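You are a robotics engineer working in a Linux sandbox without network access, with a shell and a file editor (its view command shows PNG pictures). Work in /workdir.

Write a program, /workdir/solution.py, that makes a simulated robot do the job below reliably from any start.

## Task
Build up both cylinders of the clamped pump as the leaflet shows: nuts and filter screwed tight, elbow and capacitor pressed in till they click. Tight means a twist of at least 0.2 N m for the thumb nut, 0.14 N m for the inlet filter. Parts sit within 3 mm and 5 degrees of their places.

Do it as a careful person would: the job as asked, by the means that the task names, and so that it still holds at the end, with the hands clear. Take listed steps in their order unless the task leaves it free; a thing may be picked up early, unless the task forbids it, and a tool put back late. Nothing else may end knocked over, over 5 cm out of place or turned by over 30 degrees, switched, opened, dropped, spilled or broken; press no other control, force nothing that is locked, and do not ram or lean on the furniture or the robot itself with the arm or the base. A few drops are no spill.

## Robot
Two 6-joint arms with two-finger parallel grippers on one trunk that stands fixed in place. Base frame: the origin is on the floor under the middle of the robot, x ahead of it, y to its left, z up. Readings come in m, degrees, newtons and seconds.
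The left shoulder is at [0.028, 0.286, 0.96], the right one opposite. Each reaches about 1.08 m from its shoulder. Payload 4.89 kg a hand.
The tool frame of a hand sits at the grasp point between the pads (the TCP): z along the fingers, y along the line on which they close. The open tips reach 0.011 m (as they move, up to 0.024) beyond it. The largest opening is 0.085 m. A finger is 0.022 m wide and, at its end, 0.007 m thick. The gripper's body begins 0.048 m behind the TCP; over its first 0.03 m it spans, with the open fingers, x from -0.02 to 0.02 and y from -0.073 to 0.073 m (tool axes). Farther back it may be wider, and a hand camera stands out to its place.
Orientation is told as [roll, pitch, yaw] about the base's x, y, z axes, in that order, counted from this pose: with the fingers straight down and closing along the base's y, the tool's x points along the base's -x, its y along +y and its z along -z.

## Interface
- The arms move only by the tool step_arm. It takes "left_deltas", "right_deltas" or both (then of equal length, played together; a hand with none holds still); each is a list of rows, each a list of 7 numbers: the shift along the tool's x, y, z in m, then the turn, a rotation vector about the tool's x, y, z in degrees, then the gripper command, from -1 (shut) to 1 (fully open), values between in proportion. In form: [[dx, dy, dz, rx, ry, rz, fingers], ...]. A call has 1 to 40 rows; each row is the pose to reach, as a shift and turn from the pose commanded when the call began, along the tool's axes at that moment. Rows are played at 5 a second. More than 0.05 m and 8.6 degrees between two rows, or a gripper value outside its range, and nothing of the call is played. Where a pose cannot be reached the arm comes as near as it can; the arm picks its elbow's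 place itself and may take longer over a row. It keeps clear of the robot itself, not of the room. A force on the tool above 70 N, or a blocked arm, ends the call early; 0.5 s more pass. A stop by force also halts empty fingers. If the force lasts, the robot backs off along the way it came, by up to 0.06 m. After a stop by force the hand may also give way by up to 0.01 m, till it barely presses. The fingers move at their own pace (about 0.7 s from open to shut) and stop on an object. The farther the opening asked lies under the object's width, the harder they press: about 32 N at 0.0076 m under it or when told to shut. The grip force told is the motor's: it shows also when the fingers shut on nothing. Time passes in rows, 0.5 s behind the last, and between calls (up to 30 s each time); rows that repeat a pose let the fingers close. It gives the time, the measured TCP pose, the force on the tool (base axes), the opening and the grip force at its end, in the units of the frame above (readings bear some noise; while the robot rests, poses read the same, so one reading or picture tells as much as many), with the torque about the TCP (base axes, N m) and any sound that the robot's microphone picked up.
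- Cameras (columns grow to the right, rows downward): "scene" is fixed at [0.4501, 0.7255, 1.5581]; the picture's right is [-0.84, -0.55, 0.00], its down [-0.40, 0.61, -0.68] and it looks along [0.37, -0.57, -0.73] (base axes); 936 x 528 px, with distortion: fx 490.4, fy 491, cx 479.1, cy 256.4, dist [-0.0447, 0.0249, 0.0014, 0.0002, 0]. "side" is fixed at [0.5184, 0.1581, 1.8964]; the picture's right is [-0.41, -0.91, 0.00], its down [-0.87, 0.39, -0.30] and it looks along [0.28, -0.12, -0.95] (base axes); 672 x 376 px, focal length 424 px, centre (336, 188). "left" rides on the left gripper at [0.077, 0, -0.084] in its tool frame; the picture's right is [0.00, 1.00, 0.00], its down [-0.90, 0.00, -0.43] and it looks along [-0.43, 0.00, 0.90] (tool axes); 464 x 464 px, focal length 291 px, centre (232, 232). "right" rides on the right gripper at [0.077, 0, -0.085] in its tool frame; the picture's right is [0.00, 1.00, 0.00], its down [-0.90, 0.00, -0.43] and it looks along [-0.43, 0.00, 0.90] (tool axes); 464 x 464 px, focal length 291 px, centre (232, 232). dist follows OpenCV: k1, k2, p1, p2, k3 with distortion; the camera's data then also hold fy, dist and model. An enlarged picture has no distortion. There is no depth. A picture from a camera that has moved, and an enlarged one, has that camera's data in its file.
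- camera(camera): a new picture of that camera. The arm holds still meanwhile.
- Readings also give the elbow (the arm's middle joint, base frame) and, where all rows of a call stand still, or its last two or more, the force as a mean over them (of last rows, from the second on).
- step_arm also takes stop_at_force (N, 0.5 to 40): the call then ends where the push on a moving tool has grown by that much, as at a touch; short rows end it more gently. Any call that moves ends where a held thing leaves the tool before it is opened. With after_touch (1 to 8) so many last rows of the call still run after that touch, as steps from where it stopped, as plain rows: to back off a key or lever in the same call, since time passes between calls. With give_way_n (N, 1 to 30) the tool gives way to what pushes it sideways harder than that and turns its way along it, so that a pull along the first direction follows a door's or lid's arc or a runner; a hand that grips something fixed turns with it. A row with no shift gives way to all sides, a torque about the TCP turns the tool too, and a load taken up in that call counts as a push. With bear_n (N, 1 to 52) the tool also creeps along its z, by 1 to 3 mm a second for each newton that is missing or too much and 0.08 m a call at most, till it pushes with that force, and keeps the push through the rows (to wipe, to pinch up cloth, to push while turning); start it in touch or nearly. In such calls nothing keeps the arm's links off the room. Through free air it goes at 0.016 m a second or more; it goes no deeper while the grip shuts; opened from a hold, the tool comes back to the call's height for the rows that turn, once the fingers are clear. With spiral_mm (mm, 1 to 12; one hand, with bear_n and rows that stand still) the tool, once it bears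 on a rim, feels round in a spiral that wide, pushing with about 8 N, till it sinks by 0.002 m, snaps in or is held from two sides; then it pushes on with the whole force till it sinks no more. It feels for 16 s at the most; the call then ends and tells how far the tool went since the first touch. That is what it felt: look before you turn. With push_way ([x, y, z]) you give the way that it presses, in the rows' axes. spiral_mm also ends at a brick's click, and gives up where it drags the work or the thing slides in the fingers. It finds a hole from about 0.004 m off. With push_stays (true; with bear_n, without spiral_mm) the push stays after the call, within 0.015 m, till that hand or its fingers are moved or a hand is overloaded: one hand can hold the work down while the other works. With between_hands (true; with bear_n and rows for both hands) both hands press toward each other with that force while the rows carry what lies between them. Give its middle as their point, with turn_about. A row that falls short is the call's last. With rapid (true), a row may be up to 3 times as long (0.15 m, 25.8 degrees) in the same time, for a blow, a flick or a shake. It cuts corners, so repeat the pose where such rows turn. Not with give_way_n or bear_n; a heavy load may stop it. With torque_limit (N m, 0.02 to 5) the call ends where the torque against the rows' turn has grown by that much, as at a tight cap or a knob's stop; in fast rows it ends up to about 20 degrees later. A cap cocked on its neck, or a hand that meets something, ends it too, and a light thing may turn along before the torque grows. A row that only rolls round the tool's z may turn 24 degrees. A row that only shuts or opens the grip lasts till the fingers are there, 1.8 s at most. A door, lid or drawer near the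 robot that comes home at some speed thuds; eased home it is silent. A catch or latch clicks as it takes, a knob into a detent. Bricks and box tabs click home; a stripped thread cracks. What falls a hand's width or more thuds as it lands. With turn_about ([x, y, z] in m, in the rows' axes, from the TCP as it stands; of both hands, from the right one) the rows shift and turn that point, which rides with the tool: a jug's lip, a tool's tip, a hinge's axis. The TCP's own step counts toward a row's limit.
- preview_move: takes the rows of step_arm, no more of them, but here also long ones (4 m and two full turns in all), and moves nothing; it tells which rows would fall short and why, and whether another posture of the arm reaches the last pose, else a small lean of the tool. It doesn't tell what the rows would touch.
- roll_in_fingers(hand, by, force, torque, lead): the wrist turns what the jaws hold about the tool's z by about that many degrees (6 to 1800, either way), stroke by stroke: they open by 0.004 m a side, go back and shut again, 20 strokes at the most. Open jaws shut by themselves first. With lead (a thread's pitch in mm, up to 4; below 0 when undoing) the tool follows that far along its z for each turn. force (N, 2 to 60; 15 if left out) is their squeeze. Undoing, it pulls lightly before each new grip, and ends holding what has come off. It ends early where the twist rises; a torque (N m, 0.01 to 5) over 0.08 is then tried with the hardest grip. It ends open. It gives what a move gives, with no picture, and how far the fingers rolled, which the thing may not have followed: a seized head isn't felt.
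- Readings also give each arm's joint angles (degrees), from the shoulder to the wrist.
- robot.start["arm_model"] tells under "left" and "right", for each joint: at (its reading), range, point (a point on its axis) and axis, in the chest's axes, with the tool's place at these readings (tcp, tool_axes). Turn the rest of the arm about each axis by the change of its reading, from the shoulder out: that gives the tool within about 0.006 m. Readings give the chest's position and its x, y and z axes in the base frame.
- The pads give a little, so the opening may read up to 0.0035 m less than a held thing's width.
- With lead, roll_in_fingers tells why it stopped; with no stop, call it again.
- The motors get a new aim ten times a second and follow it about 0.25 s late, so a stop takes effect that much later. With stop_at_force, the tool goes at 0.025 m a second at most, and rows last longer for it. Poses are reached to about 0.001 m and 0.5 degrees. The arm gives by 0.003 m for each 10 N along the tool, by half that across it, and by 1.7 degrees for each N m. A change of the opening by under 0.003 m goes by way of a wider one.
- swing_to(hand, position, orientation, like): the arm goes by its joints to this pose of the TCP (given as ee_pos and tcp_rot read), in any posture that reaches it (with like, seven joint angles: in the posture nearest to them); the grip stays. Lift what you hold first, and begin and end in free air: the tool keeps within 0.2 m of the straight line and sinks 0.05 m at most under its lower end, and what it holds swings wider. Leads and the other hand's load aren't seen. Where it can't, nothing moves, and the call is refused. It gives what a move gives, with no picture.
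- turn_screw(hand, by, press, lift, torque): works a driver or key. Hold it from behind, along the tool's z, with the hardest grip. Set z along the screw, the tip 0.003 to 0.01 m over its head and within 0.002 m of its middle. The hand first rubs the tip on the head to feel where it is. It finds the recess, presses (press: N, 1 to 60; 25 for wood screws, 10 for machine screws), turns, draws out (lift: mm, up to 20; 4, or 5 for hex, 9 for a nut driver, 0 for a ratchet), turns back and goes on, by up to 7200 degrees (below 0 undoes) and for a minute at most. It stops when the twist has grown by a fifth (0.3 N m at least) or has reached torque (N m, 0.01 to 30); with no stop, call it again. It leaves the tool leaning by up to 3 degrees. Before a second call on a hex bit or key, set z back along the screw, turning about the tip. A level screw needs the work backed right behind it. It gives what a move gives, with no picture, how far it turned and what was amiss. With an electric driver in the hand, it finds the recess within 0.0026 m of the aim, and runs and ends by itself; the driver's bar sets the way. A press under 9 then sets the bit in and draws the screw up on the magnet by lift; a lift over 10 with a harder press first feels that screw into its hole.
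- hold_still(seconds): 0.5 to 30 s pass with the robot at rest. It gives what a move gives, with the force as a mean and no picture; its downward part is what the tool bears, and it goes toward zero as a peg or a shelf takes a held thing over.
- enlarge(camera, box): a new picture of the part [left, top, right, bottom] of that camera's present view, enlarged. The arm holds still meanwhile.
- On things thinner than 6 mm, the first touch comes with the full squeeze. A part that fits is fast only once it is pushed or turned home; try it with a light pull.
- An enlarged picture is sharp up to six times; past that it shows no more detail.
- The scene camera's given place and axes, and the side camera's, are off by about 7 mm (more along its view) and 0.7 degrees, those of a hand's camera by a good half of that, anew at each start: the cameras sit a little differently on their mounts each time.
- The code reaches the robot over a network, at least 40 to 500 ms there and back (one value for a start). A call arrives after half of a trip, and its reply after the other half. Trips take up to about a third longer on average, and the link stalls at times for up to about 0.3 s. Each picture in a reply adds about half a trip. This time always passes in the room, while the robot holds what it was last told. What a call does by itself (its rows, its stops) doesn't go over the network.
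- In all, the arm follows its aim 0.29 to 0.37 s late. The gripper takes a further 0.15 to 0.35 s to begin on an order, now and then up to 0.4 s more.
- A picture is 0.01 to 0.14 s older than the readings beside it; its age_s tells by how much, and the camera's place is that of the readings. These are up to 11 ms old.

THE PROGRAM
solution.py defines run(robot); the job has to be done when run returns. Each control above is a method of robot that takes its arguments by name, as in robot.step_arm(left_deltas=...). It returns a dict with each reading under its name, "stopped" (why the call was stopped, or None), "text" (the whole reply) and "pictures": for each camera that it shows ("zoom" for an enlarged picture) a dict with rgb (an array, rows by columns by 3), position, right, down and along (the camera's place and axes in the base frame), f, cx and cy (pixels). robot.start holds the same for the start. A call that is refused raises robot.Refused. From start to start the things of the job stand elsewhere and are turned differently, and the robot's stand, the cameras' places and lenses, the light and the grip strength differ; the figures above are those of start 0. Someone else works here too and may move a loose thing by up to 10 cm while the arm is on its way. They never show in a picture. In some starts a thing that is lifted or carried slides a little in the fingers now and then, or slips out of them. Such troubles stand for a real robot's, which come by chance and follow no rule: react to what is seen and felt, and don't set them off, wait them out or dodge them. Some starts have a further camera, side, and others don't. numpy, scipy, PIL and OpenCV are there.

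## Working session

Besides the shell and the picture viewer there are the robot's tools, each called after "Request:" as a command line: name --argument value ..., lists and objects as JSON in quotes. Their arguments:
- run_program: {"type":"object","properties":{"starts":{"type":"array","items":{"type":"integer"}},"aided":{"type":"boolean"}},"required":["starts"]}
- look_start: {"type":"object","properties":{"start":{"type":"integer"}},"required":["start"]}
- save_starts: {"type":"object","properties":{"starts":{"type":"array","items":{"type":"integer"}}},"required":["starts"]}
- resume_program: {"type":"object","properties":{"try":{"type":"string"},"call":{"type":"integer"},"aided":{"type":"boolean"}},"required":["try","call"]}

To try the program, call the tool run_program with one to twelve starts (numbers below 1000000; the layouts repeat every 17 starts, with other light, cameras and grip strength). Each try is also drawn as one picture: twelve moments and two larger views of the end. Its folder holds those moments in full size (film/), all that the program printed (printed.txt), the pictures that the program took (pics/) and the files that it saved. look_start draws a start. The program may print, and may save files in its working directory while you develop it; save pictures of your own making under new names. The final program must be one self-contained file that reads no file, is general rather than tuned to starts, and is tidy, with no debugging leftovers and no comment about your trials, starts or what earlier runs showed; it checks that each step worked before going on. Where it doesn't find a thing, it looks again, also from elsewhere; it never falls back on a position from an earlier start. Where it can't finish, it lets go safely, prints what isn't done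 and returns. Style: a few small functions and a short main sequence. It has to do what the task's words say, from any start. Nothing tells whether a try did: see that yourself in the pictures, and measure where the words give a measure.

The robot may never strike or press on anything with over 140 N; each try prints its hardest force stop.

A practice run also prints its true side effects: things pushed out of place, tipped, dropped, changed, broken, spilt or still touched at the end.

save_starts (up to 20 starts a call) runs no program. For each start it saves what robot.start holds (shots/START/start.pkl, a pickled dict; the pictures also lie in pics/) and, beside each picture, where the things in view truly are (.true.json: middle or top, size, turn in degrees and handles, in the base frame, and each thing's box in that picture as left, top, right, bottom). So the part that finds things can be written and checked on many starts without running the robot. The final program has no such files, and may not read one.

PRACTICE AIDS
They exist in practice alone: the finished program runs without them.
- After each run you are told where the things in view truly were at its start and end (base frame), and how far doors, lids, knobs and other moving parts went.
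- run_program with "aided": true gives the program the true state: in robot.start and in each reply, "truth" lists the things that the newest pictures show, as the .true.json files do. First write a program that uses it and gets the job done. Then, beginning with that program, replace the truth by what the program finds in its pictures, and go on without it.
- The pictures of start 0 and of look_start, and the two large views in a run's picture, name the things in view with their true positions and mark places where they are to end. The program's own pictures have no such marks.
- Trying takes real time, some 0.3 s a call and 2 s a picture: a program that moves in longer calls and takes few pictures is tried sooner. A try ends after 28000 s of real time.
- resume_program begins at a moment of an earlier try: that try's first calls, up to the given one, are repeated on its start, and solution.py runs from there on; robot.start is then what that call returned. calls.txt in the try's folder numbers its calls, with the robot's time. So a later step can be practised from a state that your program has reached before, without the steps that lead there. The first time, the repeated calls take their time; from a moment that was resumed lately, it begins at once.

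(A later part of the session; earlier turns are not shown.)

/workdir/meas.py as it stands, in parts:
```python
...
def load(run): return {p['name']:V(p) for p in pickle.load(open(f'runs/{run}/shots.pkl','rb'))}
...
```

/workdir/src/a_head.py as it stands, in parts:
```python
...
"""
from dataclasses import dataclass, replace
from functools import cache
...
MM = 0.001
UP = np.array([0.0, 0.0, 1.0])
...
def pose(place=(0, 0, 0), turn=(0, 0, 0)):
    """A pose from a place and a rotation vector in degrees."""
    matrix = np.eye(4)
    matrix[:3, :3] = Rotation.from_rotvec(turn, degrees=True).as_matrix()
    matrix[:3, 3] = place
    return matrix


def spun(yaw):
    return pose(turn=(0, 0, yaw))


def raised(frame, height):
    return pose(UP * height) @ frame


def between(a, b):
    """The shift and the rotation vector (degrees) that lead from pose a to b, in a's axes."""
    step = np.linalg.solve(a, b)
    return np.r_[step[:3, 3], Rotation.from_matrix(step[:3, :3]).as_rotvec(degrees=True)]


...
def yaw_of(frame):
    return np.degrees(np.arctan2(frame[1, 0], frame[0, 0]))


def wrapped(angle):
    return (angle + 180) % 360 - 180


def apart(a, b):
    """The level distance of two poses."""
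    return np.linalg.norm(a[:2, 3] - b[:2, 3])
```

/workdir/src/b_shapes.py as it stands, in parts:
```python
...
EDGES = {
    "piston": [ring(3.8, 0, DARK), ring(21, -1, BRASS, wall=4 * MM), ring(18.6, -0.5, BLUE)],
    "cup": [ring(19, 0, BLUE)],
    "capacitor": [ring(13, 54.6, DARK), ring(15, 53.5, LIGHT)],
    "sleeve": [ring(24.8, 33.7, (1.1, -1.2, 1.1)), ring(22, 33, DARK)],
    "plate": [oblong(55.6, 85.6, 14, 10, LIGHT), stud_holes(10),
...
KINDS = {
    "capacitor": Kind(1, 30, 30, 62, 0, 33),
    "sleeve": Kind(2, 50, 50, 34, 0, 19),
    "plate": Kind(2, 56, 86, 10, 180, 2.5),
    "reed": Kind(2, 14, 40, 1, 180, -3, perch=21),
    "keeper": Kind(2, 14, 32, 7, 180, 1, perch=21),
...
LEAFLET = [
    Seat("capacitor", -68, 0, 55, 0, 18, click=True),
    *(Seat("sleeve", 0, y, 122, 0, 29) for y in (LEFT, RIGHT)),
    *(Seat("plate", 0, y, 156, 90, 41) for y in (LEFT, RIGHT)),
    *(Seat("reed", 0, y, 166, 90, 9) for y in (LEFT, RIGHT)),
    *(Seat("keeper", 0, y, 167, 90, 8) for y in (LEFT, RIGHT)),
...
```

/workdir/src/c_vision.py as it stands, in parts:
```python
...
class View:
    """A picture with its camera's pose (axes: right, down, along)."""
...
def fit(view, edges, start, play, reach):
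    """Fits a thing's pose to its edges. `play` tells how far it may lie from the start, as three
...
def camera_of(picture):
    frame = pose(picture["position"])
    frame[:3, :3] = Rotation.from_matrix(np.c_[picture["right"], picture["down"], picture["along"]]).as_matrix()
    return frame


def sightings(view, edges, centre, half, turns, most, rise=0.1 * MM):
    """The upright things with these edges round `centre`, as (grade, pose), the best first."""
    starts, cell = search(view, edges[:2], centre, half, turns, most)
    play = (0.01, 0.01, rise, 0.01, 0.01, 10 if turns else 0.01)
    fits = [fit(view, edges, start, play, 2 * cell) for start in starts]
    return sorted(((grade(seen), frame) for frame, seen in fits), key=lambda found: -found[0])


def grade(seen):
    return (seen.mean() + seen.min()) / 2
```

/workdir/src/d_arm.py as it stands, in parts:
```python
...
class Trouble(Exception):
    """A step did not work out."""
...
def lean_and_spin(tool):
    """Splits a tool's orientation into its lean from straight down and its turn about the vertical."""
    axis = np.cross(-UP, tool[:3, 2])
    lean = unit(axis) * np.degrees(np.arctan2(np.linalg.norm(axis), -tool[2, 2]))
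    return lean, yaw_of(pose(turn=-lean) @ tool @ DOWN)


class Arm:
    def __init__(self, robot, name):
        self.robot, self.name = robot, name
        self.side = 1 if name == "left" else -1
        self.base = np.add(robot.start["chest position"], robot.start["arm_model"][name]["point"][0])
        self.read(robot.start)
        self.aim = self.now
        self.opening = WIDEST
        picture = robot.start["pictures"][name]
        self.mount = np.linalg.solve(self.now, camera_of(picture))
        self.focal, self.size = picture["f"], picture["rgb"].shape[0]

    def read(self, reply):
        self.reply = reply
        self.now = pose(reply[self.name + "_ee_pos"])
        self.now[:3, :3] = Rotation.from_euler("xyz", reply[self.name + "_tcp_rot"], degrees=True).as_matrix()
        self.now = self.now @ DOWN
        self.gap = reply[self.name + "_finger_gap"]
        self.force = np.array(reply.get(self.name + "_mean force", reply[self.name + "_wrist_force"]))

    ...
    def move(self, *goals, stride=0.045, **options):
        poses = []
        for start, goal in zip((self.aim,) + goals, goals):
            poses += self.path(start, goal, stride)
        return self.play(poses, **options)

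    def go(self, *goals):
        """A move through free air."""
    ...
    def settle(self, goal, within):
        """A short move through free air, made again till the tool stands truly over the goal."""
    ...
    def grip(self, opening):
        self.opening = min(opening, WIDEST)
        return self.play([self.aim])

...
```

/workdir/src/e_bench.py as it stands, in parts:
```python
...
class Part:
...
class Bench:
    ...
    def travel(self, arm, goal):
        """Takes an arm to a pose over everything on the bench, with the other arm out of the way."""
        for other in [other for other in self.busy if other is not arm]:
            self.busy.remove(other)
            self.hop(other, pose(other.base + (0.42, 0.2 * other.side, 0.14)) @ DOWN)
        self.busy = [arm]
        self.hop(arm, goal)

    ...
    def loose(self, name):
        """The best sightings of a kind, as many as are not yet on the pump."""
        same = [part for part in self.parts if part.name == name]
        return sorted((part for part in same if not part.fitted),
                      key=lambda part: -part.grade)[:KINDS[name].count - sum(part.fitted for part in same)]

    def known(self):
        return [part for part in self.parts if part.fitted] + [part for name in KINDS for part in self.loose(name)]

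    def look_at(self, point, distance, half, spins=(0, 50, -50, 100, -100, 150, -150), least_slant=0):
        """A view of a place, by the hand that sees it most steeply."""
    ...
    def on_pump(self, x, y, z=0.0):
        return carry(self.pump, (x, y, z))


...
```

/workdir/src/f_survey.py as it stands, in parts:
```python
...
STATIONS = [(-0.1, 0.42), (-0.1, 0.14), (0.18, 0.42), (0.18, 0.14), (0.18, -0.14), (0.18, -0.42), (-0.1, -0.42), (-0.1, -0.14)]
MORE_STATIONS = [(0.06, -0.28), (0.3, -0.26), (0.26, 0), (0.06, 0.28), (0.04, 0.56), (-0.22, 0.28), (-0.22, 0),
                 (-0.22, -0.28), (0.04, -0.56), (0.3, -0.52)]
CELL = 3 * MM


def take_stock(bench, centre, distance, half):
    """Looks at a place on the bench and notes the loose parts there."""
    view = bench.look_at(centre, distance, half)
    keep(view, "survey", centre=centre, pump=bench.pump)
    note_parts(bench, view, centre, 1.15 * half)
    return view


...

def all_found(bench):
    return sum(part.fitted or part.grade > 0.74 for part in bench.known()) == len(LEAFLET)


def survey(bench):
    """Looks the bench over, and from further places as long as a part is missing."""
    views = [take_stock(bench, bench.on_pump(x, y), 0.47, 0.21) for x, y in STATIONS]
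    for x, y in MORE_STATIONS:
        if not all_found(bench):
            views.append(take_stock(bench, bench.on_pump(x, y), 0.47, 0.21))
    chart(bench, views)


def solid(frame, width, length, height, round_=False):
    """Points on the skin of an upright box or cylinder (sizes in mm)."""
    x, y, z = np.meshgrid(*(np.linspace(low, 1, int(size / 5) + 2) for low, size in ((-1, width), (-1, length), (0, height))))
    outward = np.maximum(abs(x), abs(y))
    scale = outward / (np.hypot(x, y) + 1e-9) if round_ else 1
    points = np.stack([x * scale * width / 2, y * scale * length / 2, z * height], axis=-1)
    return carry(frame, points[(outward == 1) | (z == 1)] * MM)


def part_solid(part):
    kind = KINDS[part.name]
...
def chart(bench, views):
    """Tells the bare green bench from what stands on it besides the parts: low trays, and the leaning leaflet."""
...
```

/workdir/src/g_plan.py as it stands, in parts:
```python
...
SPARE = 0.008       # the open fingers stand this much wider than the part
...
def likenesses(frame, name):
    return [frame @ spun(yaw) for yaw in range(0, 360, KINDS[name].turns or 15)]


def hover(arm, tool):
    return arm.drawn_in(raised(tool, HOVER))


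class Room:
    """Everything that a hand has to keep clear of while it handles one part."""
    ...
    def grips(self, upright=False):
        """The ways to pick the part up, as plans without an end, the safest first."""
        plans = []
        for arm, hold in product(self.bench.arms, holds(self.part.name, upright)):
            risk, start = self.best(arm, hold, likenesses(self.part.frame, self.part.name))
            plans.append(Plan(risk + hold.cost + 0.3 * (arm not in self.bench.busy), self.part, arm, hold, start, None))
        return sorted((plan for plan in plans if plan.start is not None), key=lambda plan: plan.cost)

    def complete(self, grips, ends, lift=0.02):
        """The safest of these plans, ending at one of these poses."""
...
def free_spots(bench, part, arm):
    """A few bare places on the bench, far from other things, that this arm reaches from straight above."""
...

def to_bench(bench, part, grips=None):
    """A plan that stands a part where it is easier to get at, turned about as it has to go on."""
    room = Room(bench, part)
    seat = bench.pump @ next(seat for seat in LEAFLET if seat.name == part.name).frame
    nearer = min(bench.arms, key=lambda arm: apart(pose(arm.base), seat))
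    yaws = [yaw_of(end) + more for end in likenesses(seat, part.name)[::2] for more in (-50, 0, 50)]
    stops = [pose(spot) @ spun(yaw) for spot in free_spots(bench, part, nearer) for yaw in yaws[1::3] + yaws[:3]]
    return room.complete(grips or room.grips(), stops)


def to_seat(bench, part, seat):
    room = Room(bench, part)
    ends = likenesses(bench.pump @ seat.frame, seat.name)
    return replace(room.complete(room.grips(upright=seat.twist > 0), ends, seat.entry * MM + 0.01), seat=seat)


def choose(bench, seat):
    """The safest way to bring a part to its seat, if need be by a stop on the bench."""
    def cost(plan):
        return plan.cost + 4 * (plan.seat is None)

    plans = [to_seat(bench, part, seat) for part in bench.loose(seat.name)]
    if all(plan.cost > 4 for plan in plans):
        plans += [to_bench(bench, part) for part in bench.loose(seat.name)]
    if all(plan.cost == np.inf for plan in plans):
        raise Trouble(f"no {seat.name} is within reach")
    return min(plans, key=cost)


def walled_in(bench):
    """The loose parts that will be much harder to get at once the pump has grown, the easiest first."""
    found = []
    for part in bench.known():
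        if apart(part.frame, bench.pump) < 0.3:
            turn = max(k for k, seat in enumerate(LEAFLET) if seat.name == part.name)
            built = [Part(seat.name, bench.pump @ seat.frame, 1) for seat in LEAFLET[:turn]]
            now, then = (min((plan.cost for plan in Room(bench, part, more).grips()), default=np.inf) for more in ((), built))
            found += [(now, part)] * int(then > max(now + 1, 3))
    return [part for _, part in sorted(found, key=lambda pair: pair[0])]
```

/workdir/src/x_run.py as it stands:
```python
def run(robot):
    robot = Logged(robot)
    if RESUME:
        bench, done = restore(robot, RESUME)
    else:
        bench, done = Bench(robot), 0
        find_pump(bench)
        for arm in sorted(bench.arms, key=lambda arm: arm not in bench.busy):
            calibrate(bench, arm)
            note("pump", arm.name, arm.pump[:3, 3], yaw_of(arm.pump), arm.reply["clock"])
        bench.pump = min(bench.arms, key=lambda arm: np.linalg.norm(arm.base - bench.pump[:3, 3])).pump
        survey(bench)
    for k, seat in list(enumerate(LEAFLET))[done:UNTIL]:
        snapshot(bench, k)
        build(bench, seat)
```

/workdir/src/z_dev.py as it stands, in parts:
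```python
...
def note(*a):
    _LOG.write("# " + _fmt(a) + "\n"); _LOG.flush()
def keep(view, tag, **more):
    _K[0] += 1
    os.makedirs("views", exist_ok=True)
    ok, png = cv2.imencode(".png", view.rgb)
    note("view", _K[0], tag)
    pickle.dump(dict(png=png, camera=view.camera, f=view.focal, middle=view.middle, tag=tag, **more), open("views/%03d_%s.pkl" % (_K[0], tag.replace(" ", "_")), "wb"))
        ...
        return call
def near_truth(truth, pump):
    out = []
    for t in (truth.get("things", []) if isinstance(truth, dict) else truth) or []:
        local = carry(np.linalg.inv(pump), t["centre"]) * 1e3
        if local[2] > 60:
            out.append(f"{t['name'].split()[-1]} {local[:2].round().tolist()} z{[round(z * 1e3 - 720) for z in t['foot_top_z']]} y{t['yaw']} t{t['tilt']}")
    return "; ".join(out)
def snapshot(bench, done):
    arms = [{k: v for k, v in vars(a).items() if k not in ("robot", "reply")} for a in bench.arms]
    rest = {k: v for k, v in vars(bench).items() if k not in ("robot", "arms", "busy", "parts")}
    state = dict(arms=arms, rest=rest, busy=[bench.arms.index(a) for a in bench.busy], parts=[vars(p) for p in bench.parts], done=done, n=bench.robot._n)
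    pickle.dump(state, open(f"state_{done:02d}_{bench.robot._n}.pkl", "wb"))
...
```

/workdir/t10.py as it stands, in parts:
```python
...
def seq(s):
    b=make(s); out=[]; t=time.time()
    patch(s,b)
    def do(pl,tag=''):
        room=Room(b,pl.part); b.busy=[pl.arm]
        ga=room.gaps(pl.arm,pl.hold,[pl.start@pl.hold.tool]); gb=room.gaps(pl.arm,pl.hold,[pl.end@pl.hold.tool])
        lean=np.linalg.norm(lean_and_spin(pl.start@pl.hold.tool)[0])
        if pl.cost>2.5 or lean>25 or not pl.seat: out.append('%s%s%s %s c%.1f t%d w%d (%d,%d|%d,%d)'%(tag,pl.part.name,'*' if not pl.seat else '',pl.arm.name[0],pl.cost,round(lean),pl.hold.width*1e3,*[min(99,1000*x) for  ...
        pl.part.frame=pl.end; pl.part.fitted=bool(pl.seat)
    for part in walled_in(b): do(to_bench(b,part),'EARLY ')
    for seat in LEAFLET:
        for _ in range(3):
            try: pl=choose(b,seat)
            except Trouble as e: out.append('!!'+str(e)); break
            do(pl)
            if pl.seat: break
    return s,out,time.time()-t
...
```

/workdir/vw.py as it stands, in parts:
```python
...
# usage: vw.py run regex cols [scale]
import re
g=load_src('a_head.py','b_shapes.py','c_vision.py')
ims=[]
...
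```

```bash
cd /workdir && python - <<'EOF'
p='/workdir/src/g_plan.py'; s=open(p).read()
a=s.index('def to_bench('); b=s.index('def to_seat(')
s=s[:a]+'''def to_bench(bench, part, seat, grips=None):
    """A plan that stands a part where it is easier to get at, turned about as it has to go on."""
    room, end = Room(bench, part), bench.pump @ seat.frame
    nearer = min(bench.arms, key=lambda arm: apart(pose(arm.base), end))
    yaws = range(0, 360, 30) if KINDS[part.name].turns == 0 else [
        yaw_of(like) + more for like in likenesses(end, part.name) for more in (-50, 0, 50)]
    stops = [pose(spot) @ spun(yaw) for spot in free_spots(bench, part, nearer) for yaw in yaws]
    return room.complete(grips or room.grips(), stops)


'''+s[b:]
s=s.replace("plans += [to_bench(bench, part) for","plans += [to_bench(bench, part, seat) for")
a=s.index('def walled_in(')
s=s[:a]+'''def walled_in(bench):
    """The loose parts that will be much harder to get at once the pump has grown, with their seats, the easiest first."""
    found = []
    for part in bench.known():
        if apart(part.frame, bench.pump) < 0.3:
            turn = max(k for k, seat in enumerate(LEAFLET) if seat.name == part.name)
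            built = [Part(seat.name, bench.pump @ seat.frame, 1) for seat in LEAFLET[:turn]]
            now, then = (min((plan.cost for plan in Room(bench, part, more).grips()), default=np.inf) for more in ((), built))
            if then > max(now + 1, 3):
                found.append((now, part, LEAFLET[turn]))
    return [move[1:] for move in sorted(found, key=lambda move: move[0])]
'''
open(p,'w').write(s)
p='/workdir/t10.py'; s=open(p).read()
s=s.replace("for part in walled_in(b): do(to_bench(b,part),","for part,seat in walled_in(b): do(to_bench(b,part,seat),")
open(p,'w').write(s)

p='/workdir/src/f_survey.py'; s=open(p).read()
a=s.index('def all_found('); b=s.index('def solid(')
s=s[:a]+'''def all_found(bench):
    """Takes a closer look at each doubtful sighting, and tells whether every part is accounted for."""
    while doubtful := [part for part in bench.known() if part.grade < SURE]:
        part = doubtful[0]
        view = bench.look_at(part.frame[:3, 3], 0.3, size_of(part.name) + 0.03)
        keep(view, "doubt " + part.name, name=part.name, frame=part.frame, found=[])
        part.frame, part.grade = find_near(view, part.name, part.frame), SURE
        if part.frame is None:
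            bench.parts.remove(part)
    return len(bench.known()) == len(LEAFLET)


def survey(bench):
    """Looks the bench over, and from further places as long as a part is missing."""
    views = [take_stock(bench, bench.on_pump(x, y), 0.47, 0.21) for x, y in STATIONS]
    for x, y in MORE_STATIONS:
        if all_found(bench):
            break
        views.append(take_stock(bench, bench.on_pump(x, y), 0.47, 0.21))
    chart(bench, views)


'''+s[b:]
s=s.replace("CELL = 3 * MM\n","CELL = 3 * MM\nSURE = 0.74         # the grade of a sighting that needs no second look\n")
s=s.replace('''def take_stock(''','''def size_of(name):
    kind = KINDS[name]
    return max(np.hypot(kind.width, kind.length * (kind.turns > 0)), kind.height) / 2 * MM


def middle_of(name, frame):
    return carry(frame, (0, 0, KINDS[name].height / 2 * MM))


def find_near(view, name, frame):
    """The pose of an upright part near this one, turned as nearly like it as its shape allows, or None."""
    found = sightings(view, EDGES[name], frame[:3, 3], size_of(name) + 0.015, KINDS[name].turns, 3, rise=0.3 * MM)
    note("find", name, *[(round(mark, 2), ((at - frame)[:3, 3] * 1e3).round(1).tolist(), round(wrapped(yaw_of(at) - yaw_of(frame)), 1)) for mark, at in found[:2]])
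    if not found or found[0][0] < 0.5:
        return None
    turns = KINDS[name].turns or 1e-6
    return found[0][1] @ spun(turns * round(wrapped(yaw_of(frame) - yaw_of(found[0][1])) / turns))


def take_stock(''')
open(p,'w').write(s)
EOF
cat > src/h_hands.py <<'EOF'
# ---------------------------------------------------------------- picking up and putting on

class Job:
    """One part's way from the bench to where a plan takes it."""

    def __init__(self, bench, plan):
        self.bench, self.plan = bench, plan
        self.arm, self.part, self.name = plan.arm, plan.part, plan.part.name
        self.held = np.linalg.inv(plan.hold.tool)       # the part's pose in the tool's frame

    def look(self, frame, margin):
        return self.arm.look(middle_of(self.name, frame), size_of(self.name) + margin)

    def holding(self):
        return self.arm.opening == 0 and abs(self.arm.gap - self.plan.hold.width) < 0.004

    def tool(self, height):
        """The tool's pose with the part so many mm over the end of its way."""
        return raised(self.plan.end, height * MM) @ np.linalg.inv(self.held)

    def height(self):
        note("at", (between(self.plan.end, self.arm.now @ self.held) * [1e3, 1e3, 1e3, 1, 1, 1]).round(1), self.arm.force, self.arm.sounds)
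        return (self.arm.now - self.tool(0))[2, 3] / MM

    def pick(self):
        arm, hold, kind = self.arm, self.plan.hold, KINDS[self.name]
        arm.opening = hold.width + SPARE
        self.bench.travel(arm, hover(arm, self.plan.start @ hold.tool))
        view = self.look(self.plan.start, 0.015)
        frame = find_near(view, self.name, self.plan.start)
        keep(view, "spot " + self.name, name=self.name, frame=self.plan.start, found=[(0, frame)] * (frame is not None), truth=arm.robot.truth, tool=arm.now)
        if frame is None or np.linalg.norm(between(self.plan.start, frame) * [1e3, 1e3, 1e3, 1, 1, 1]) > 8:
            raise Trouble(f"the {self.name} is not where it was")
        tool = frame @ hold.tool
        self.part.frame = frame
        self.part.failed += (tool,)
        arm.settle(raised(tool, (kind.height - kind.tips + 10) * MM), 1.2 * MM)
        if arm.move(tool, stride=0.003, stop_at_force=5):
            tool = raised(arm.aim, MM)
            if (tool - frame @ hold.tool)[2, 3] > (kind.height - kind.tips - 9) * MM:
                raise Trouble(f"the hand met something on the way to the {self.name}")
        arm.settle(tool, 0.7 * MM)
        arm.grip(0)
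        if not self.holding():
            raise Trouble(f"the fingers closed to {arm.gap:.3f} m on the {self.name}")
        self.held[(0, 2), 3] = np.linalg.solve(arm.now, frame)[(0, 2), 3]
        self.part.failed = ()
        if arm.move(raised(tool, 0.02), stride=0.007):
            raise Trouble(f"the {self.name} could not be lifted")
        self.see_grip()
        arm.go(hover(arm, tool))

    def see_grip(self):
        """Sees how the part lies in the fingers: it can slide along the pads, and turn on them."""
        frame = self.arm.now @ self.held
        view = self.look(frame, 0.012)
        axes = abs(self.held[:3, :3].T)
        play = np.r_[axes @ (2 * MM, 0.5 * MM, 2 * MM), axes @ (0.3, 3, 0.3)]
        fitted, seen = fit(view, EDGES[self.name], frame, play, 3 * MM)
        keep(view, "hand " + self.name, name=self.name, frame=frame, found=[(grade(seen), fitted)], tool=self.arm.now, truth=self.arm.robot.truth)
        note("in hand", self.name, seen.round(2), (between(frame, fitted) * [1e3, 1e3, 1e3, 1, 1, 1]).round(1))
        self.held = np.linalg.solve(self.arm.now, fitted)

    def carry(self, height):
        """Brings the part so many mm over the end of its way."""
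        self.bench.travel(self.arm, self.tool(height + 14))
        if not self.holding():
            raise Trouble(f"the {self.name} has slipped out")
        self.see_grip()
        self.arm.settle(self.tool(height), 0.4 * MM)

    def feel_in(self, force):
        self.arm.play([self.arm.aim] * 3, bear_n=force, spiral_mm=3, push_way=(-self.arm.aim[2, :3]).tolist())

    def put_on(self):
        arm, seat = self.arm, self.plan.seat
        self.carry(seat.entry + 2.5)
        self.height()
        arm.sounds = []
        free = max(0.7 - KINDS[self.name].tips, 0)      # thin parts fall the last of the way, as the tips reach under them
        if not arm.move(self.tool(seat.entry - 4), stride=0.001, stop_at_force=3):
            arm.move(self.tool(free or -2), stride=0.002, stop_at_force=4)
        if self.height() > free + 1.5 or seat.click and "snap" not in arm.sounds:
            self.feel_in(10)
        if seat.click:
            self.press()
        if seat.twist:
            self.screw()
        elif self.height() > free + 2:
            keep(self.look(self.plan.end, 0.03), "blocked " + self.name, name=self.name, frame=self.plan.end, found=[], truth=arm.robot.truth)
            raise Trouble(f"the {self.name} did not go down")

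    def press(self):
        for force in (12, 20, 28):
            if "snap" not in self.arm.sounds:
                self.arm.move(raised(self.arm.aim, -0.012), stride=0.001, stop_at_force=force)
                self.height()
        if "snap" not in self.arm.sounds:
            raise Trouble(f"the {self.name} did not click")

    def screw(self):
        arm = self.arm
        self.height()
        for _ in range(6):
            arm.read(arm.robot.roll_in_fingers(hand=arm.name, by=1800, lead=1, torque=1.4 * self.plan.seat.twist))
            arm.aim, arm.opening = arm.now, arm.gap
            self.height()
            if arm.reply["stopped"]:
                break
        if "torque asked" not in (arm.reply["stopped"] or ""):
            raise Trouble(f"the {self.name} did not come tight ({arm.reply['stopped']})")

    def set_down(self):
        self.carry(4)
        self.arm.move(self.tool(-3), stride=0.0007, stop_at_force=2)
        self.height()

    def let_go(self):
        arm = self.arm
        arm.grip(self.plan.hold.width + SPARE)
        arm.move(raised(arm.aim, 0.02), stride=0.007)
        arm.go(hover(arm, raised(arm.aim, -0.02)))

    def check(self):
        view = self.look(self.plan.end, 0.015)
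        keep(view, "done " + self.name, name=self.name, frame=self.plan.end, found=[(0, self.plan.end)], truth=self.arm.robot.truth, seat=self.plan.seat is not None)
        note("truth", near_truth(self.arm.robot.truth, self.bench.pump, self.plan.end), self.arm.sounds)

    def do(self):
        self.pick()
        if self.plan.seat:
            self.put_on()
        else:
            self.set_down()
        self.let_go()
        self.check()
        self.part.frame, self.part.fitted = self.plan.end, self.plan.seat is not None

    def recover(self):
        """Leaves the hand empty and in free air, and finds out where the part is."""
        arm, bench = self.arm, self.bench
        place = (arm.now @ self.held)[:3, 3]
        if self.holding():
            arm.move(raised(arm.aim, 0.03), stride=0.003)
            self.plan = to_bench(bench, self.part, self.plan.seat or LEAFLET[0], [replace(self.plan, seat=None)])
            self.set_down()
            place = self.plan.end[:3, 3]
        self.let_go()
        bench.parts.remove(self.part)
        take_stock(bench, place * (1, 1, 0) + bench.top * UP, 0.4, 0.17)
        for part in bench.loose(self.name):
            part.failed = self.part.failed
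        if not all_found(bench):
            survey(bench)


def attempt(bench, plan):
    note("PLAN", plan.part.name, plan.arm.name, round(plan.cost, 1), "seat" if plan.seat else "STAGE", "lean", lean_and_spin(plan.start @ plan.hold.tool)[0].round(), plan.start[:3, 3].round(3), plan.arm.reply["clock"])
    job = Job(bench, plan)
    try:
        job.do()
    except Trouble as trouble:
        note("TROUBLE", trouble)
        for camera in ("scene",):
            p = bench.robot.camera(camera=camera)["pictures"][camera]
            keep(View(p, camera_of(p)), "trouble", truth=bench.robot.truth)
        job.recover()
    return job.part.fitted


def build(bench, seat):
    if not any(attempt(bench, choose(bench, seat)) for _ in range(6)):
        raise Trouble(f"the {seat.name} did not go on")


EOF
python - <<'EOF'
p='/workdir/src/d_arm.py'; s=open(p).read()
s=s.replace('''        self.read(robot.start)
''','''        self.sounds = []
        self.read(robot.start)
''').replace('''        self.reply = reply
''','''        self.reply = reply
        self.sounds += re.findall(r"\\w+", " ".join(re.findall(r"heard: (.*)", reply["text"])))
''')
open(p,'w').write(s)
p='/workdir/src/a_head.py'; s=open(p).read()
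s=s.replace('from dataclasses','import re\nfrom dataclasses')
open(p,'w').write(s)
p='/workdir/src/z_dev.py'; s=open(p).read()
a=s.index('def near_truth'); b=s.index('def snapshot')
s=s[:a]+'''def near_truth(truth, pump, end):
    out = []
    for t in (truth.get("things", []) if isinstance(truth, dict) else truth) or []:
        local = carry(np.linalg.inv(pump), t["centre"]) * 1e3
        if np.linalg.norm(np.array(t["centre"][:2]) - end[:2, 3]) < 0.02 and abs(t["foot_top_z"][0] - end[2, 3]) < 0.009:
            out.append(f"{t['name'].split()[-1]} {local[:2].round().tolist()} z{[round(z * 1e3 - 720) for z in t['foot_top_z']]} y{t['yaw']} t{t['tilt']}")
    return "; ".join(out)
'''+s[b:]
open(p,'w').write(s)
p='/workdir/src/x_run.py'; s=open(p).read()
s=s.replace("        survey(bench)\n","        survey(bench)\n        for part, seat in walled_in(bench):\n            attempt(bench, to_bench(bench, part, seat))\n")
open(p,'w').write(s)
EOF
python -c "
import pickle;d=pickle.load(open('/workdir/shots/0/start.pkl','rb'));print(d.keys()); print(d.get('text','NOTEXT')[:100])"; OMP_NUM_THREADS=1 python t10.py 4 12; ./build.sh
```

```text
dict_keys(['stopped', 'text', 'clock', 'left_ee_pos', 'left_tcp_rot', 'left_wrist_force', 'left_torque', 'left_finger_gap', 'left_grasp_force', 'left_joint angles', 'left_elbow', 'right_ee_pos', 'right_tcp_rot', 'right_wrist_force', 'right_torque', 'right_finger_gap', 'right_grasp_force', 'right_joint angles', 'right_elbow', 'chest position', 'chest axes', 'pictures', 'arm_model'])
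clock: 0.0
left_ee_pos: [0.5351, 0.1673, 1.0905]
left_tcp_rot: [0.0, 0.0, 0.0]
left_wrist_force: [0.
4 31s nut* l c0.3 t0 w25 (99,37|99,37); nut* r c0.9 t14 w25 (9,15|99,38); filter* l c1.2 t14 w32 (38,16|99,60)
12 23s EARLY nut* r c3.4 t35 w25 (19,18|56,34); EARLY elbow* r c4.3 t21 w30 (41,10|44,49); filter* r c2.1 t28 w32 (99,20|44,28)
1234 solution.py
None
```

```bash
cd /workdir && ls && ls runs && wc -l src/*.py solution.py && cat build.sh && nproc
```

```text
ba.py
base.py
build.sh
lg.py
m1.py
m2.py
meas.py
pics
runs
sheet.py
shots
solution.py
src
start0
t1.py
t10.py
t11.py
t12.py
t13.py
t14.py
t15.py
t2.py
t3.py
t4.py
t5.py
t6.py
t7.py
t8.py
t9.py
tmp
tv.py
vw.py
002_start0
003_start0
004_start0
005_start0
006_start0
007_start0
007_start20
008_start0
008_start1
008_start2
008_start3
008_start4
008_start5
009_start10
009_start4
009_start6
009_start7
009_start8
009_start9
010_start11
010_start12
010_start13
010_start14
010_start15
010_start16
011_start0
011_start8
012_start0
013_start0
013_start8
014_start0
015_start0
016_start0
    69 src/a_head.py
   196 src/b_shapes.py
   127 src/c_vision.py
   184 src/d_arm.py
   145 src/e_bench.py
   116 src/f_survey.py
   152 src/g_plan.py
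   175 src/h_hands.py
    17 src/x_run.py
    52 src/z_dev.py
  1234 solution.py
  2467 total
#!/bin/bash
# usage: build.sh [run step [until]]
cd /workdir
R=None; [ -n "$1" ] && [ "$1" != - ] && R="'$(ls /workdir/runs/$1/state_$(printf %02d $2)_*.pkl)'"
( cat src/[a-w]_*.py src/z_dev.py; echo "RESUME, UNTIL = $R, ${3:-None}"; cat src/x_run.py ) > solution.py
python -c "import ast;ast.parse(open('solution.py').read())" && wc -l solution.py && echo $R
2
```

```bash
cd /workdir && cat src/a_head.py src/b_shapes.py src/c_vision.py
```

```text
"""Builds up both cylinders of the clamped pump, in the order of the leaflet.

Poses are 4x4 matrices and lengths are metres, but the drawings of the parts are in mm.
A part's frame has its origin under its middle, z up, and x along the line on which it is gripped.
The pump's frame lies on the bench under its middle, with x to its back and y to its left.
"""
import re
from dataclasses import dataclass, replace
from functools import cache
from itertools import product

import cv2
import numpy as np
from scipy import fft, ndimage
from scipy.linalg import null_space
from scipy.optimize import least_squares
from scipy.spatial import ConvexHull, cKDTree
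from scipy.spatial.transform import Rotation

MM = 0.001
UP = np.array([0.0, 0.0, 1.0])
DOWN = np.diag([-1.0, 1.0, -1.0, 1.0])       # the tool with its fingers straight down


# ---------------------------------------------------------------- poses

def pose(place=(0, 0, 0), turn=(0, 0, 0)):
    """A pose from a place and a rotation vector in degrees."""
    matrix = np.eye(4)
    matrix[:3, :3] = Rotation.from_rotvec(turn, degrees=True).as_matrix()
    matrix[:3, 3] = place
    return matrix


def spun(yaw):
    return pose(turn=(0, 0, yaw))


def raised(frame, height):
    return pose(UP * height) @ frame


def between(a, b):
    """The shift and the rotation vector (degrees) that lead from pose a to b, in a's axes."""
    step = np.linalg.solve(a, b)
    return np.r_[step[:3, 3], Rotation.from_matrix(step[:3, :3]).as_rotvec(degrees=True)]


def carry(frame, points):
    return np.asarray(points) @ frame[:3, :3].T + frame[:3, 3]


def unit(vectors):
    return vectors / (np.linalg.norm(vectors, axis=-1, keepdims=True) + 1e-12)


def yaw_of(frame):
    return np.degrees(np.arctan2(frame[1, 0], frame[0, 0]))


def wrapped(angle):
    return (angle + 180) % 360 - 180


def apart(a, b):
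    """The level distance of two poses."""
    return np.linalg.norm(a[:2, 3] - b[:2, 3])


# ---------------------------------------------------------------- what the things look like

# A tint weighs red, green and blue so that the inside of an edge comes out higher than the outside.
LIGHT, DARK = (0.33, 0.34, 0.33), (-0.33, -0.34, -0.33)
RED, BLUE, BRASS = (1, -1, 0), (-1, 0, 1), (0.7, 0.3, -1)
NOT_GREEN, COPPER = (0.75, -1.5, 0.75), (0.3, -1, -0.3)


@dataclass
class Edge:
    """A visible edge: points with outward normals. With a wall under it, it shows the wall's foot
    on the near side; the wall of a hole (below 0) shows its foot on the far side."""
    points: np.ndarray
    normals: np.ndarray
    tint: tuple
    wall: float = 0.0

    def seen_from(self, eye):
        """Its points as they show from there, and the directions across them and the line of sight."""
        sight = self.points - eye
        wall_shows = self.wall * np.sum(sight * self.normals, axis=1) < 0
        across = unit(np.cross(np.cross(UP, self.normals), sight))
        across *= np.sign(np.sum(across * self.normals, axis=1, keepdims=True))
        return self.points - np.outer(wall_shows, abs(self.wall) * UP), across


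@dataclass
class Rod:
    """One side (+1 or -1) of the silhouette of a round rod, given by points on its axis."""
    points: np.ndarray
    radius: float
    tint: tuple
    side: int

    def seen_from(self, eye):
        sight = unit(self.points - eye)[1:-1]
        flank = self.side * unit(np.cross(np.gradient(self.points, axis=0)[1:-1], sight))
        angles = np.radians(np.arange(-90, 90, 15))[:, None, None]
        across = (np.cos(angles) * flank + np.sin(angles) * np.cross(sight, flank)).reshape(-1, 3)
        points = np.tile(self.points[1:-1], (len(angles), 1)) + self.radius * across
        off_axis = np.linalg.norm(np.cross(self.points - points[:, None], unit(points - eye)[:, None]), axis=2)
        outermost = off_axis.min(axis=1) > 0.99 * self.radius
        return points[outermost], across[outermost]


@dataclass
class Hull:
    """The silhouette of a convex body, given by its corners."""
    points: np.ndarray
    tint: tuple

    def seen_from(self, eye):
        middle = self.points.mean(axis=0)
        ahead = unit(middle - eye)
        flat = (self.points - eye) @ null_space([ahead]) / ((self.points - eye) @ ahead)[:, None]
        order = ConvexHull(flat).vertices
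        order = np.r_[order, order[0]]
        run = np.r_[0, np.cumsum(np.linalg.norm(np.diff(flat[order], axis=0), axis=1))]
        marks = (np.arange(32) + 0.5) / 32 * run[-1]
        points = np.stack([np.interp(marks, run, axis) for axis in self.points[order].T], axis=1)
        across = unit(np.cross(np.diff(self.points[order], axis=0)[np.searchsorted(run, marks) - 1], points - eye))
        return points, across * np.sign(np.sum(across * (points - middle), axis=1, keepdims=True))


def ring(radius, z, tint, at=((0, 0),), **more):
    angles = np.linspace(0, 2 * np.pi, int(np.clip(4 * radius, 16, 64)), endpoint=False)
    normals = np.c_[np.cos(angles), np.sin(angles), 0 * angles]
    points = np.vstack([normals * radius + (x, y, z) for x, y in at])
    return Edge(points * MM, np.tile(normals, (len(at), 1)), tint, **more)


def oblong(width, length, corner, z, tint, **more):
    """The outline of a rectangle with round corners."""
    core = np.array([width / 2 - corner, length / 2 - corner, 0])
    points, normals = [], []
    for quarter in range(4):
        arc = np.radians(90 * quarter + np.array([0, 22.5, 45, 67.5, 90]))
        arc = np.c_[np.cos(arc), np.sin(arc), 0 * arc]
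        start = core * np.sign(arc[2])
        end = core * np.sign(np.cross(UP, arc[2]))
        count = int(np.ceil(64 * np.linalg.norm(end - start) / (2 * width + 2 * length)))
        side = [start + (end - start) * (k + 0.5) / count + corner * arc[4] for k in range(count)]
        bend = arc[1:4] if corner > 2 else arc[:0]
        points += list(start + corner * bend) + side
        normals += list(bend) + [arc[4]] * count
    return Edge((np.array(points) + z * UP) * MM, np.array(normals), tint, **more)


def rod(path, radius, tint):
    """Both sides of a rod whose axis runs through these points of the y-z plane."""
    return [Rod(np.insert(np.array(path, float), 0, 0, axis=1) * MM, radius * MM, tint, side) for side in (1, -1)]


def stud_holes(z, tint=DARK):
    return ring(3.35, z, tint, at=((0, 34), (0, -34)))


def head_edges(boss):
    return [oblong(56, 86, 14, 22, NOT_GREEN, wall=22 * MM), ring(9.5, 26, boss, at=((-14, 0),), wall=4 * MM),
            ring(5.4, 22, DARK, at=((14, 0),)), stud_holes(22)]


def elbow_edges():
    collar = np.vstack([ring(7, y, BLUE).points[:, (0, 2, 1)] for y in (19.8, 21.8)]) + 21 * MM * UP
    return [oblong(15.2, 15.2, 1, 30, BRASS), Hull(collar, BLUE)]


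def pipe_edges():
    half = [(y, 35) for y in range(3, 42, 4)] + [(42 + 10 * np.sin(a), 25 + 10 * np.cos(a)) for a in np.radians(range(0, 91, 15))]
    half += [(52, z) for z in (22, 19, 16, 13)]
    return rod([(-y, z) for y, z in half[::-1]] + half, 5.8, COPPER)


EDGES = {
    "piston": [ring(3.8, 0, DARK), ring(21, -1, BRASS, wall=4 * MM), ring(18.6, -0.5, BLUE)],
    "cup": [ring(19, 0, BLUE)],
    "capacitor": [ring(13, 54.6, DARK), ring(15, 53.5, LIGHT)],
    "sleeve": [ring(24.8, 33.7, (1.1, -1.2, 1.1)), ring(22, 33, DARK)],
    "plate": [oblong(55.6, 85.6, 14, 10, LIGHT), stud_holes(10),
              ring(3.6, 10.4, DARK, at=((12.5, 0), (-12.5, 0), (0, 13.5), (0, -13.5)))],
    "reed": [oblong(14, 40, 6.9, 1, BLUE, wall=MM), oblong(6, 11, 0.5, 1, BRASS, wall=-MM)],
    "keeper": [oblong(13.6, 31, 4.5, 5.5, BRASS), oblong(6.2, 11.2, 0.5, 6.5, BLUE)],
    "gasket": [oblong(56, 86, 14, 2, RED, wall=2 * MM), oblong(38, 48, 5, 2, (-1, 1, 0), wall=-2 * MM)],
    "inlet head": head_edges(BLUE),
    "outlet head": head_edges(RED),
    "nut": [ring(12.2, 11.8, BRASS), ring(3.3, 12, DARK)],
    "filter": [ring(11, 47.3, BRASS), ring(16, 44, DARK, wall=24 * MM)],
    "elbow": elbow_edges(),
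    "pipe": pipe_edges(),
}


@dataclass
class Kind:
    """Sizes in mm. `turns` is the turn after which the part looks the same (0: round),
    `tips` the height of the finger tips over its foot when it is gripped."""
    count: int
    width: float
    length: float
    height: float
    turns: int
    tips: float
    perch: float = 0.0      # how high over the bench it waits


KINDS = {
    "capacitor": Kind(1, 30, 30, 62, 0, 33),
    "sleeve": Kind(2, 50, 50, 34, 0, 19),
    "plate": Kind(2, 56, 86, 10, 180, 2.5),
    "reed": Kind(2, 14, 40, 1, 180, -3, perch=21),
    "keeper": Kind(2, 14, 32, 7, 180, 1, perch=21),
    "gasket": Kind(2, 56, 86, 2, 180, -3, perch=21),
    "inlet head": Kind(1, 56, 86, 26, 360, 5),
    "outlet head": Kind(1, 56, 86, 26, 360, 5),
    "nut": Kind(4, 25, 25, 12, 0, 4.5),
    "elbow": Kind(1, 16, 45, 30, 360, 19),
    "filter": Kind(1, 32, 32, 47, 0, 26),
    "pipe": Kind(1, 12, 118, 41, 180, 27),
}


@dataclass
class Seat:
    """Where a part belongs on the pump (mm and degrees), how high over that it first meets
    something on its way down, and how it is made fast."""
    name: str
    x: float
    y: float
    z: float
    yaw: float
    entry: float
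    click: bool = False
    twist: float = 0.0

    @property
    def frame(self):
        return pose(np.array([self.x, self.y, self.z]) * MM) @ spun(self.yaw)


LEFT, RIGHT = 65.5, -65.5
LEAFLET = [
    Seat("capacitor", -68, 0, 55, 0, 18, click=True),
    *(Seat("sleeve", 0, y, 122, 0, 29) for y in (LEFT, RIGHT)),
    *(Seat("plate", 0, y, 156, 90, 41) for y in (LEFT, RIGHT)),
    *(Seat("reed", 0, y, 166, 90, 9) for y in (LEFT, RIGHT)),
    *(Seat("keeper", 0, y, 167, 90, 8) for y in (LEFT, RIGHT)),
    *(Seat("gasket", 0, y, 166, 90, 31) for y in (LEFT, RIGHT)),
    Seat("inlet head", 0, LEFT, 168, -90, 29),
    Seat("outlet head", 0, RIGHT, 168, 90, 29),
    *(Seat("nut", x, y, 190, 0, 7, twist=0.2) for y in (LEFT, RIGHT) for x in (34, -34)),
    Seat("elbow", 0, RIGHT - 14, 185, 180, 9, click=True),
    Seat("filter", 0, LEFT + 14, 185, 0, 9, twist=0.14),
    Seat("pipe", 0, 0, 181, 0, 9),
]


# ---------------------------------------------------------------- seeing

class View:
    """A picture with its camera's pose (axes: right, down, along)."""

    def __init__(self, picture, camera):
        self.camera, self.focal = camera, picture["f"]
        self.middle = np.array([picture["cx"], picture["cy"]]) - 0.5
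        self.rgb = picture["rgb"]
        self.smooth = cv2.GaussianBlur(self.rgb.astype(np.float32), (0, 0), 0.6)

    def pixels(self, points):
        local = carry(np.linalg.inv(self.camera), points)
        return self.middle + self.focal * local[..., :2] / np.maximum(local[..., 2:], 1e-6)

    def shows(self, points):
        pixels = self.pixels(points)
        return np.all((pixels > 2) & (pixels < np.array(self.rgb.shape[1::-1]) - 3), axis=-1)

    def grain(self, point):
        """The size of a pixel at this point."""
        return (point - self.camera[:3, 3]) @ self.camera[:3, 2] / self.focal

    def colours(self, points, blur=0.0):
        image = cv2.GaussianBlur(self.smooth, (0, 0), blur) if blur else self.smooth
        return cv2.remap(image, self.pixels(points).astype(np.float32), None, cv2.INTER_LINEAR,
                         borderMode=cv2.BORDER_REPLICATE)

    def cast(self, points, z):
        """Where the rays through these points meet the height z."""
        eye = self.camera[:3, 3]
        return eye + (points - eye) * (z - eye[2]) / (points[..., 2:] - eye[2])


def outline(view, edge, frame):
    points, across = edge.seen_from(np.linalg.solve(frame, view.camera)[:3, 3])
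    return carry(frame, points), across @ frame[:3, :3].T


def find_edge(view, edge, frame, reach):
    """Looks across an edge for the step in its tint. Gives the points, the directions,
    how far out the step lies, and how clear it is (0 to 1)."""
    points, across = outline(view, edge, frame)
    step = max(view.grain(frame[:3, 3]) / 2, reach / 20)
    count = int(np.ceil(reach / step)) + 3
    offsets = np.arange(-count, count + 1) * step
    colours = view.colours(points[:, None] + across[:, None] * offsets[:, None])
    level = colours @ np.array(edge.tint) / (colours.mean(axis=(1, 2))[:, None] + 20)
    slope = level[:, :-4] + level[:, 1:-3] - level[:, 3:-1] - level[:, 4:]
    offsets = offsets[2:-2]
    peak = (slope[:, 1:-1] >= slope[:, :-2]) & (slope[:, 1:-1] > slope[:, 2:])
    best = 1 + np.argmax(peak * slope[:, 1:-1] / (1 + (offsets[1:-1] / reach) ** 2), axis=1)
    rows = np.arange(len(points))
    before, at, after = (slope[rows, best + k] for k in (-1, 0, 1))
    shift = offsets[best] + step * np.clip((after - before) / (2 * (2 * at - before - after) + 1e-9), -0.5, 0.5)
    clear = np.clip((at - 0.04) / 0.1, 0, 1) * peak[rows, best - 1] * view.shows(points)
    return points, across, shift, clear


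def fit(view, edges, start, play, reach):
    """Fits a thing's pose to its edges. `play` tells how far it may lie from the start, as three
    lengths and three angles in its own axes. Gives the pose and the share of each edge that is seen."""
    frame, grain = start, view.grain(start[:3, 3])
    fine = max(0.4 * MM, 1.2 * grain)
    for span in np.r_[np.geomspace(max(reach, fine), fine, 6), fine]:
        found = [find_edge(view, edge, frame, span) for edge in edges]
        points, across, shift, clear = map(np.concatenate, zip(*found))
        local, normal = carry(np.linalg.inv(frame), points), across @ frame[:3, :3]
        slopes = np.c_[normal, np.radians(np.cross(local, normal))]
        stiffness, change = np.diag(np.asarray(play, float) ** -2), np.zeros(6)
        for _ in range(4):
            weights = clear / (1 + ((shift - slopes @ change) / (0.3 * span)) ** 2) / span ** 2
            change = np.linalg.solve(slopes.T @ (slopes * weights[:, None]) + stiffness,
                                     slopes.T @ (weights * shift) - stiffness @ between(start, frame))
        frame = frame @ pose(change[:3], change[3:])
    found = [find_edge(view, edge, frame, 2 * fine) for edge in edges]
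    return frame, np.array([np.mean(clear * (abs(shift) < fine)) for _, _, shift, clear in found])


def search(view, edges, centre, half, turns, most):
    """Slides an upright thing's edges over a square round `centre`, the height of which is that of
    the thing's foot. Gives the likeliest poses and the size of the steps."""
    top = centre[2] + np.median(edges[0].points[:, 2])
    size = max(np.linalg.norm(edge.points[:, :2], axis=1).max() for edge in edges)
    cell = max(size / 14, half / 125, 1 * MM)
    count = fft.next_fast_len(int(2 * half / cell), real=True)
    ticks = (np.arange(count) - count // 2) * cell
    grid = np.stack(np.meshgrid(centre[0] + ticks, centre[1] + ticks, top), axis=-1)[:, :, 0]
    image = view.colours(grid, blur=0.55 * cell / view.grain(centre))
    shade = (cv2.blur(image.mean(axis=2), (5, 5)) + 20) / np.maximum(view.shows(grid), 1e-3)
    slopes = np.array([np.gradient(image @ np.float32(edge.tint))[::-1] / shade for edge in edges], np.float32)
    spectra = fft.rfft2(slopes / (np.linalg.norm(slopes, axis=1, keepdims=True) + 0.05))
    yaws = np.arange(0, turns, np.degrees(1.6 * cell / size)) if turns else [0]
    scores = []
    for yaw in yaws:
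        kernels = np.zeros_like(slopes)
        for kernel, edge in zip(kernels, edges):
            points, across = outline(view, edge, pose(centre) @ spun(yaw))
            cells = np.round((centre - view.cast(points, top))[:, :2] / cell).astype(int) % count
            normals = unit(view.cast(points + MM * across, top) - view.cast(points, top))
            np.add.at(kernel, (slice(None), cells[:, 1], cells[:, 0]), -normals[:, :2].T / len(points))
        scores.append(fft.irfft2((fft.rfft2(kernels) * spectra).mean(axis=0).sum(axis=0), (count, count)))
    best, turn = np.max(scores, axis=0), np.argmax(scores, axis=0)
    rows, columns = np.nonzero((best == ndimage.maximum_filter(best, 9)) & (best > 0.15))
    order = np.argsort(-best[rows, columns])[:most]
    return [pose((*grid[r, c, :2], centre[2])) @ spun(yaws[turn[r, c]])
            for r, c in zip(rows[order], columns[order])], cell


def camera_of(picture):
    frame = pose(picture["position"])
    frame[:3, :3] = Rotation.from_matrix(np.c_[picture["right"], picture["down"], picture["along"]]).as_matrix()
    return frame


def sightings(view, edges, centre, half, turns, most, rise=0.1 * MM):
    """The upright things with these edges round `centre`, as (grade, pose), the best first."""
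    starts, cell = search(view, edges[:2], centre, half, turns, most)
    play = (0.01, 0.01, rise, 0.01, 0.01, 10 if turns else 0.01)
    fits = [fit(view, edges, start, play, 2 * cell) for start in starts]
    return sorted(((grade(seen), frame) for frame, seen in fits), key=lambda found: -found[0])


def grade(seen):
    return (seen.mean() + seen.min()) / 2
```

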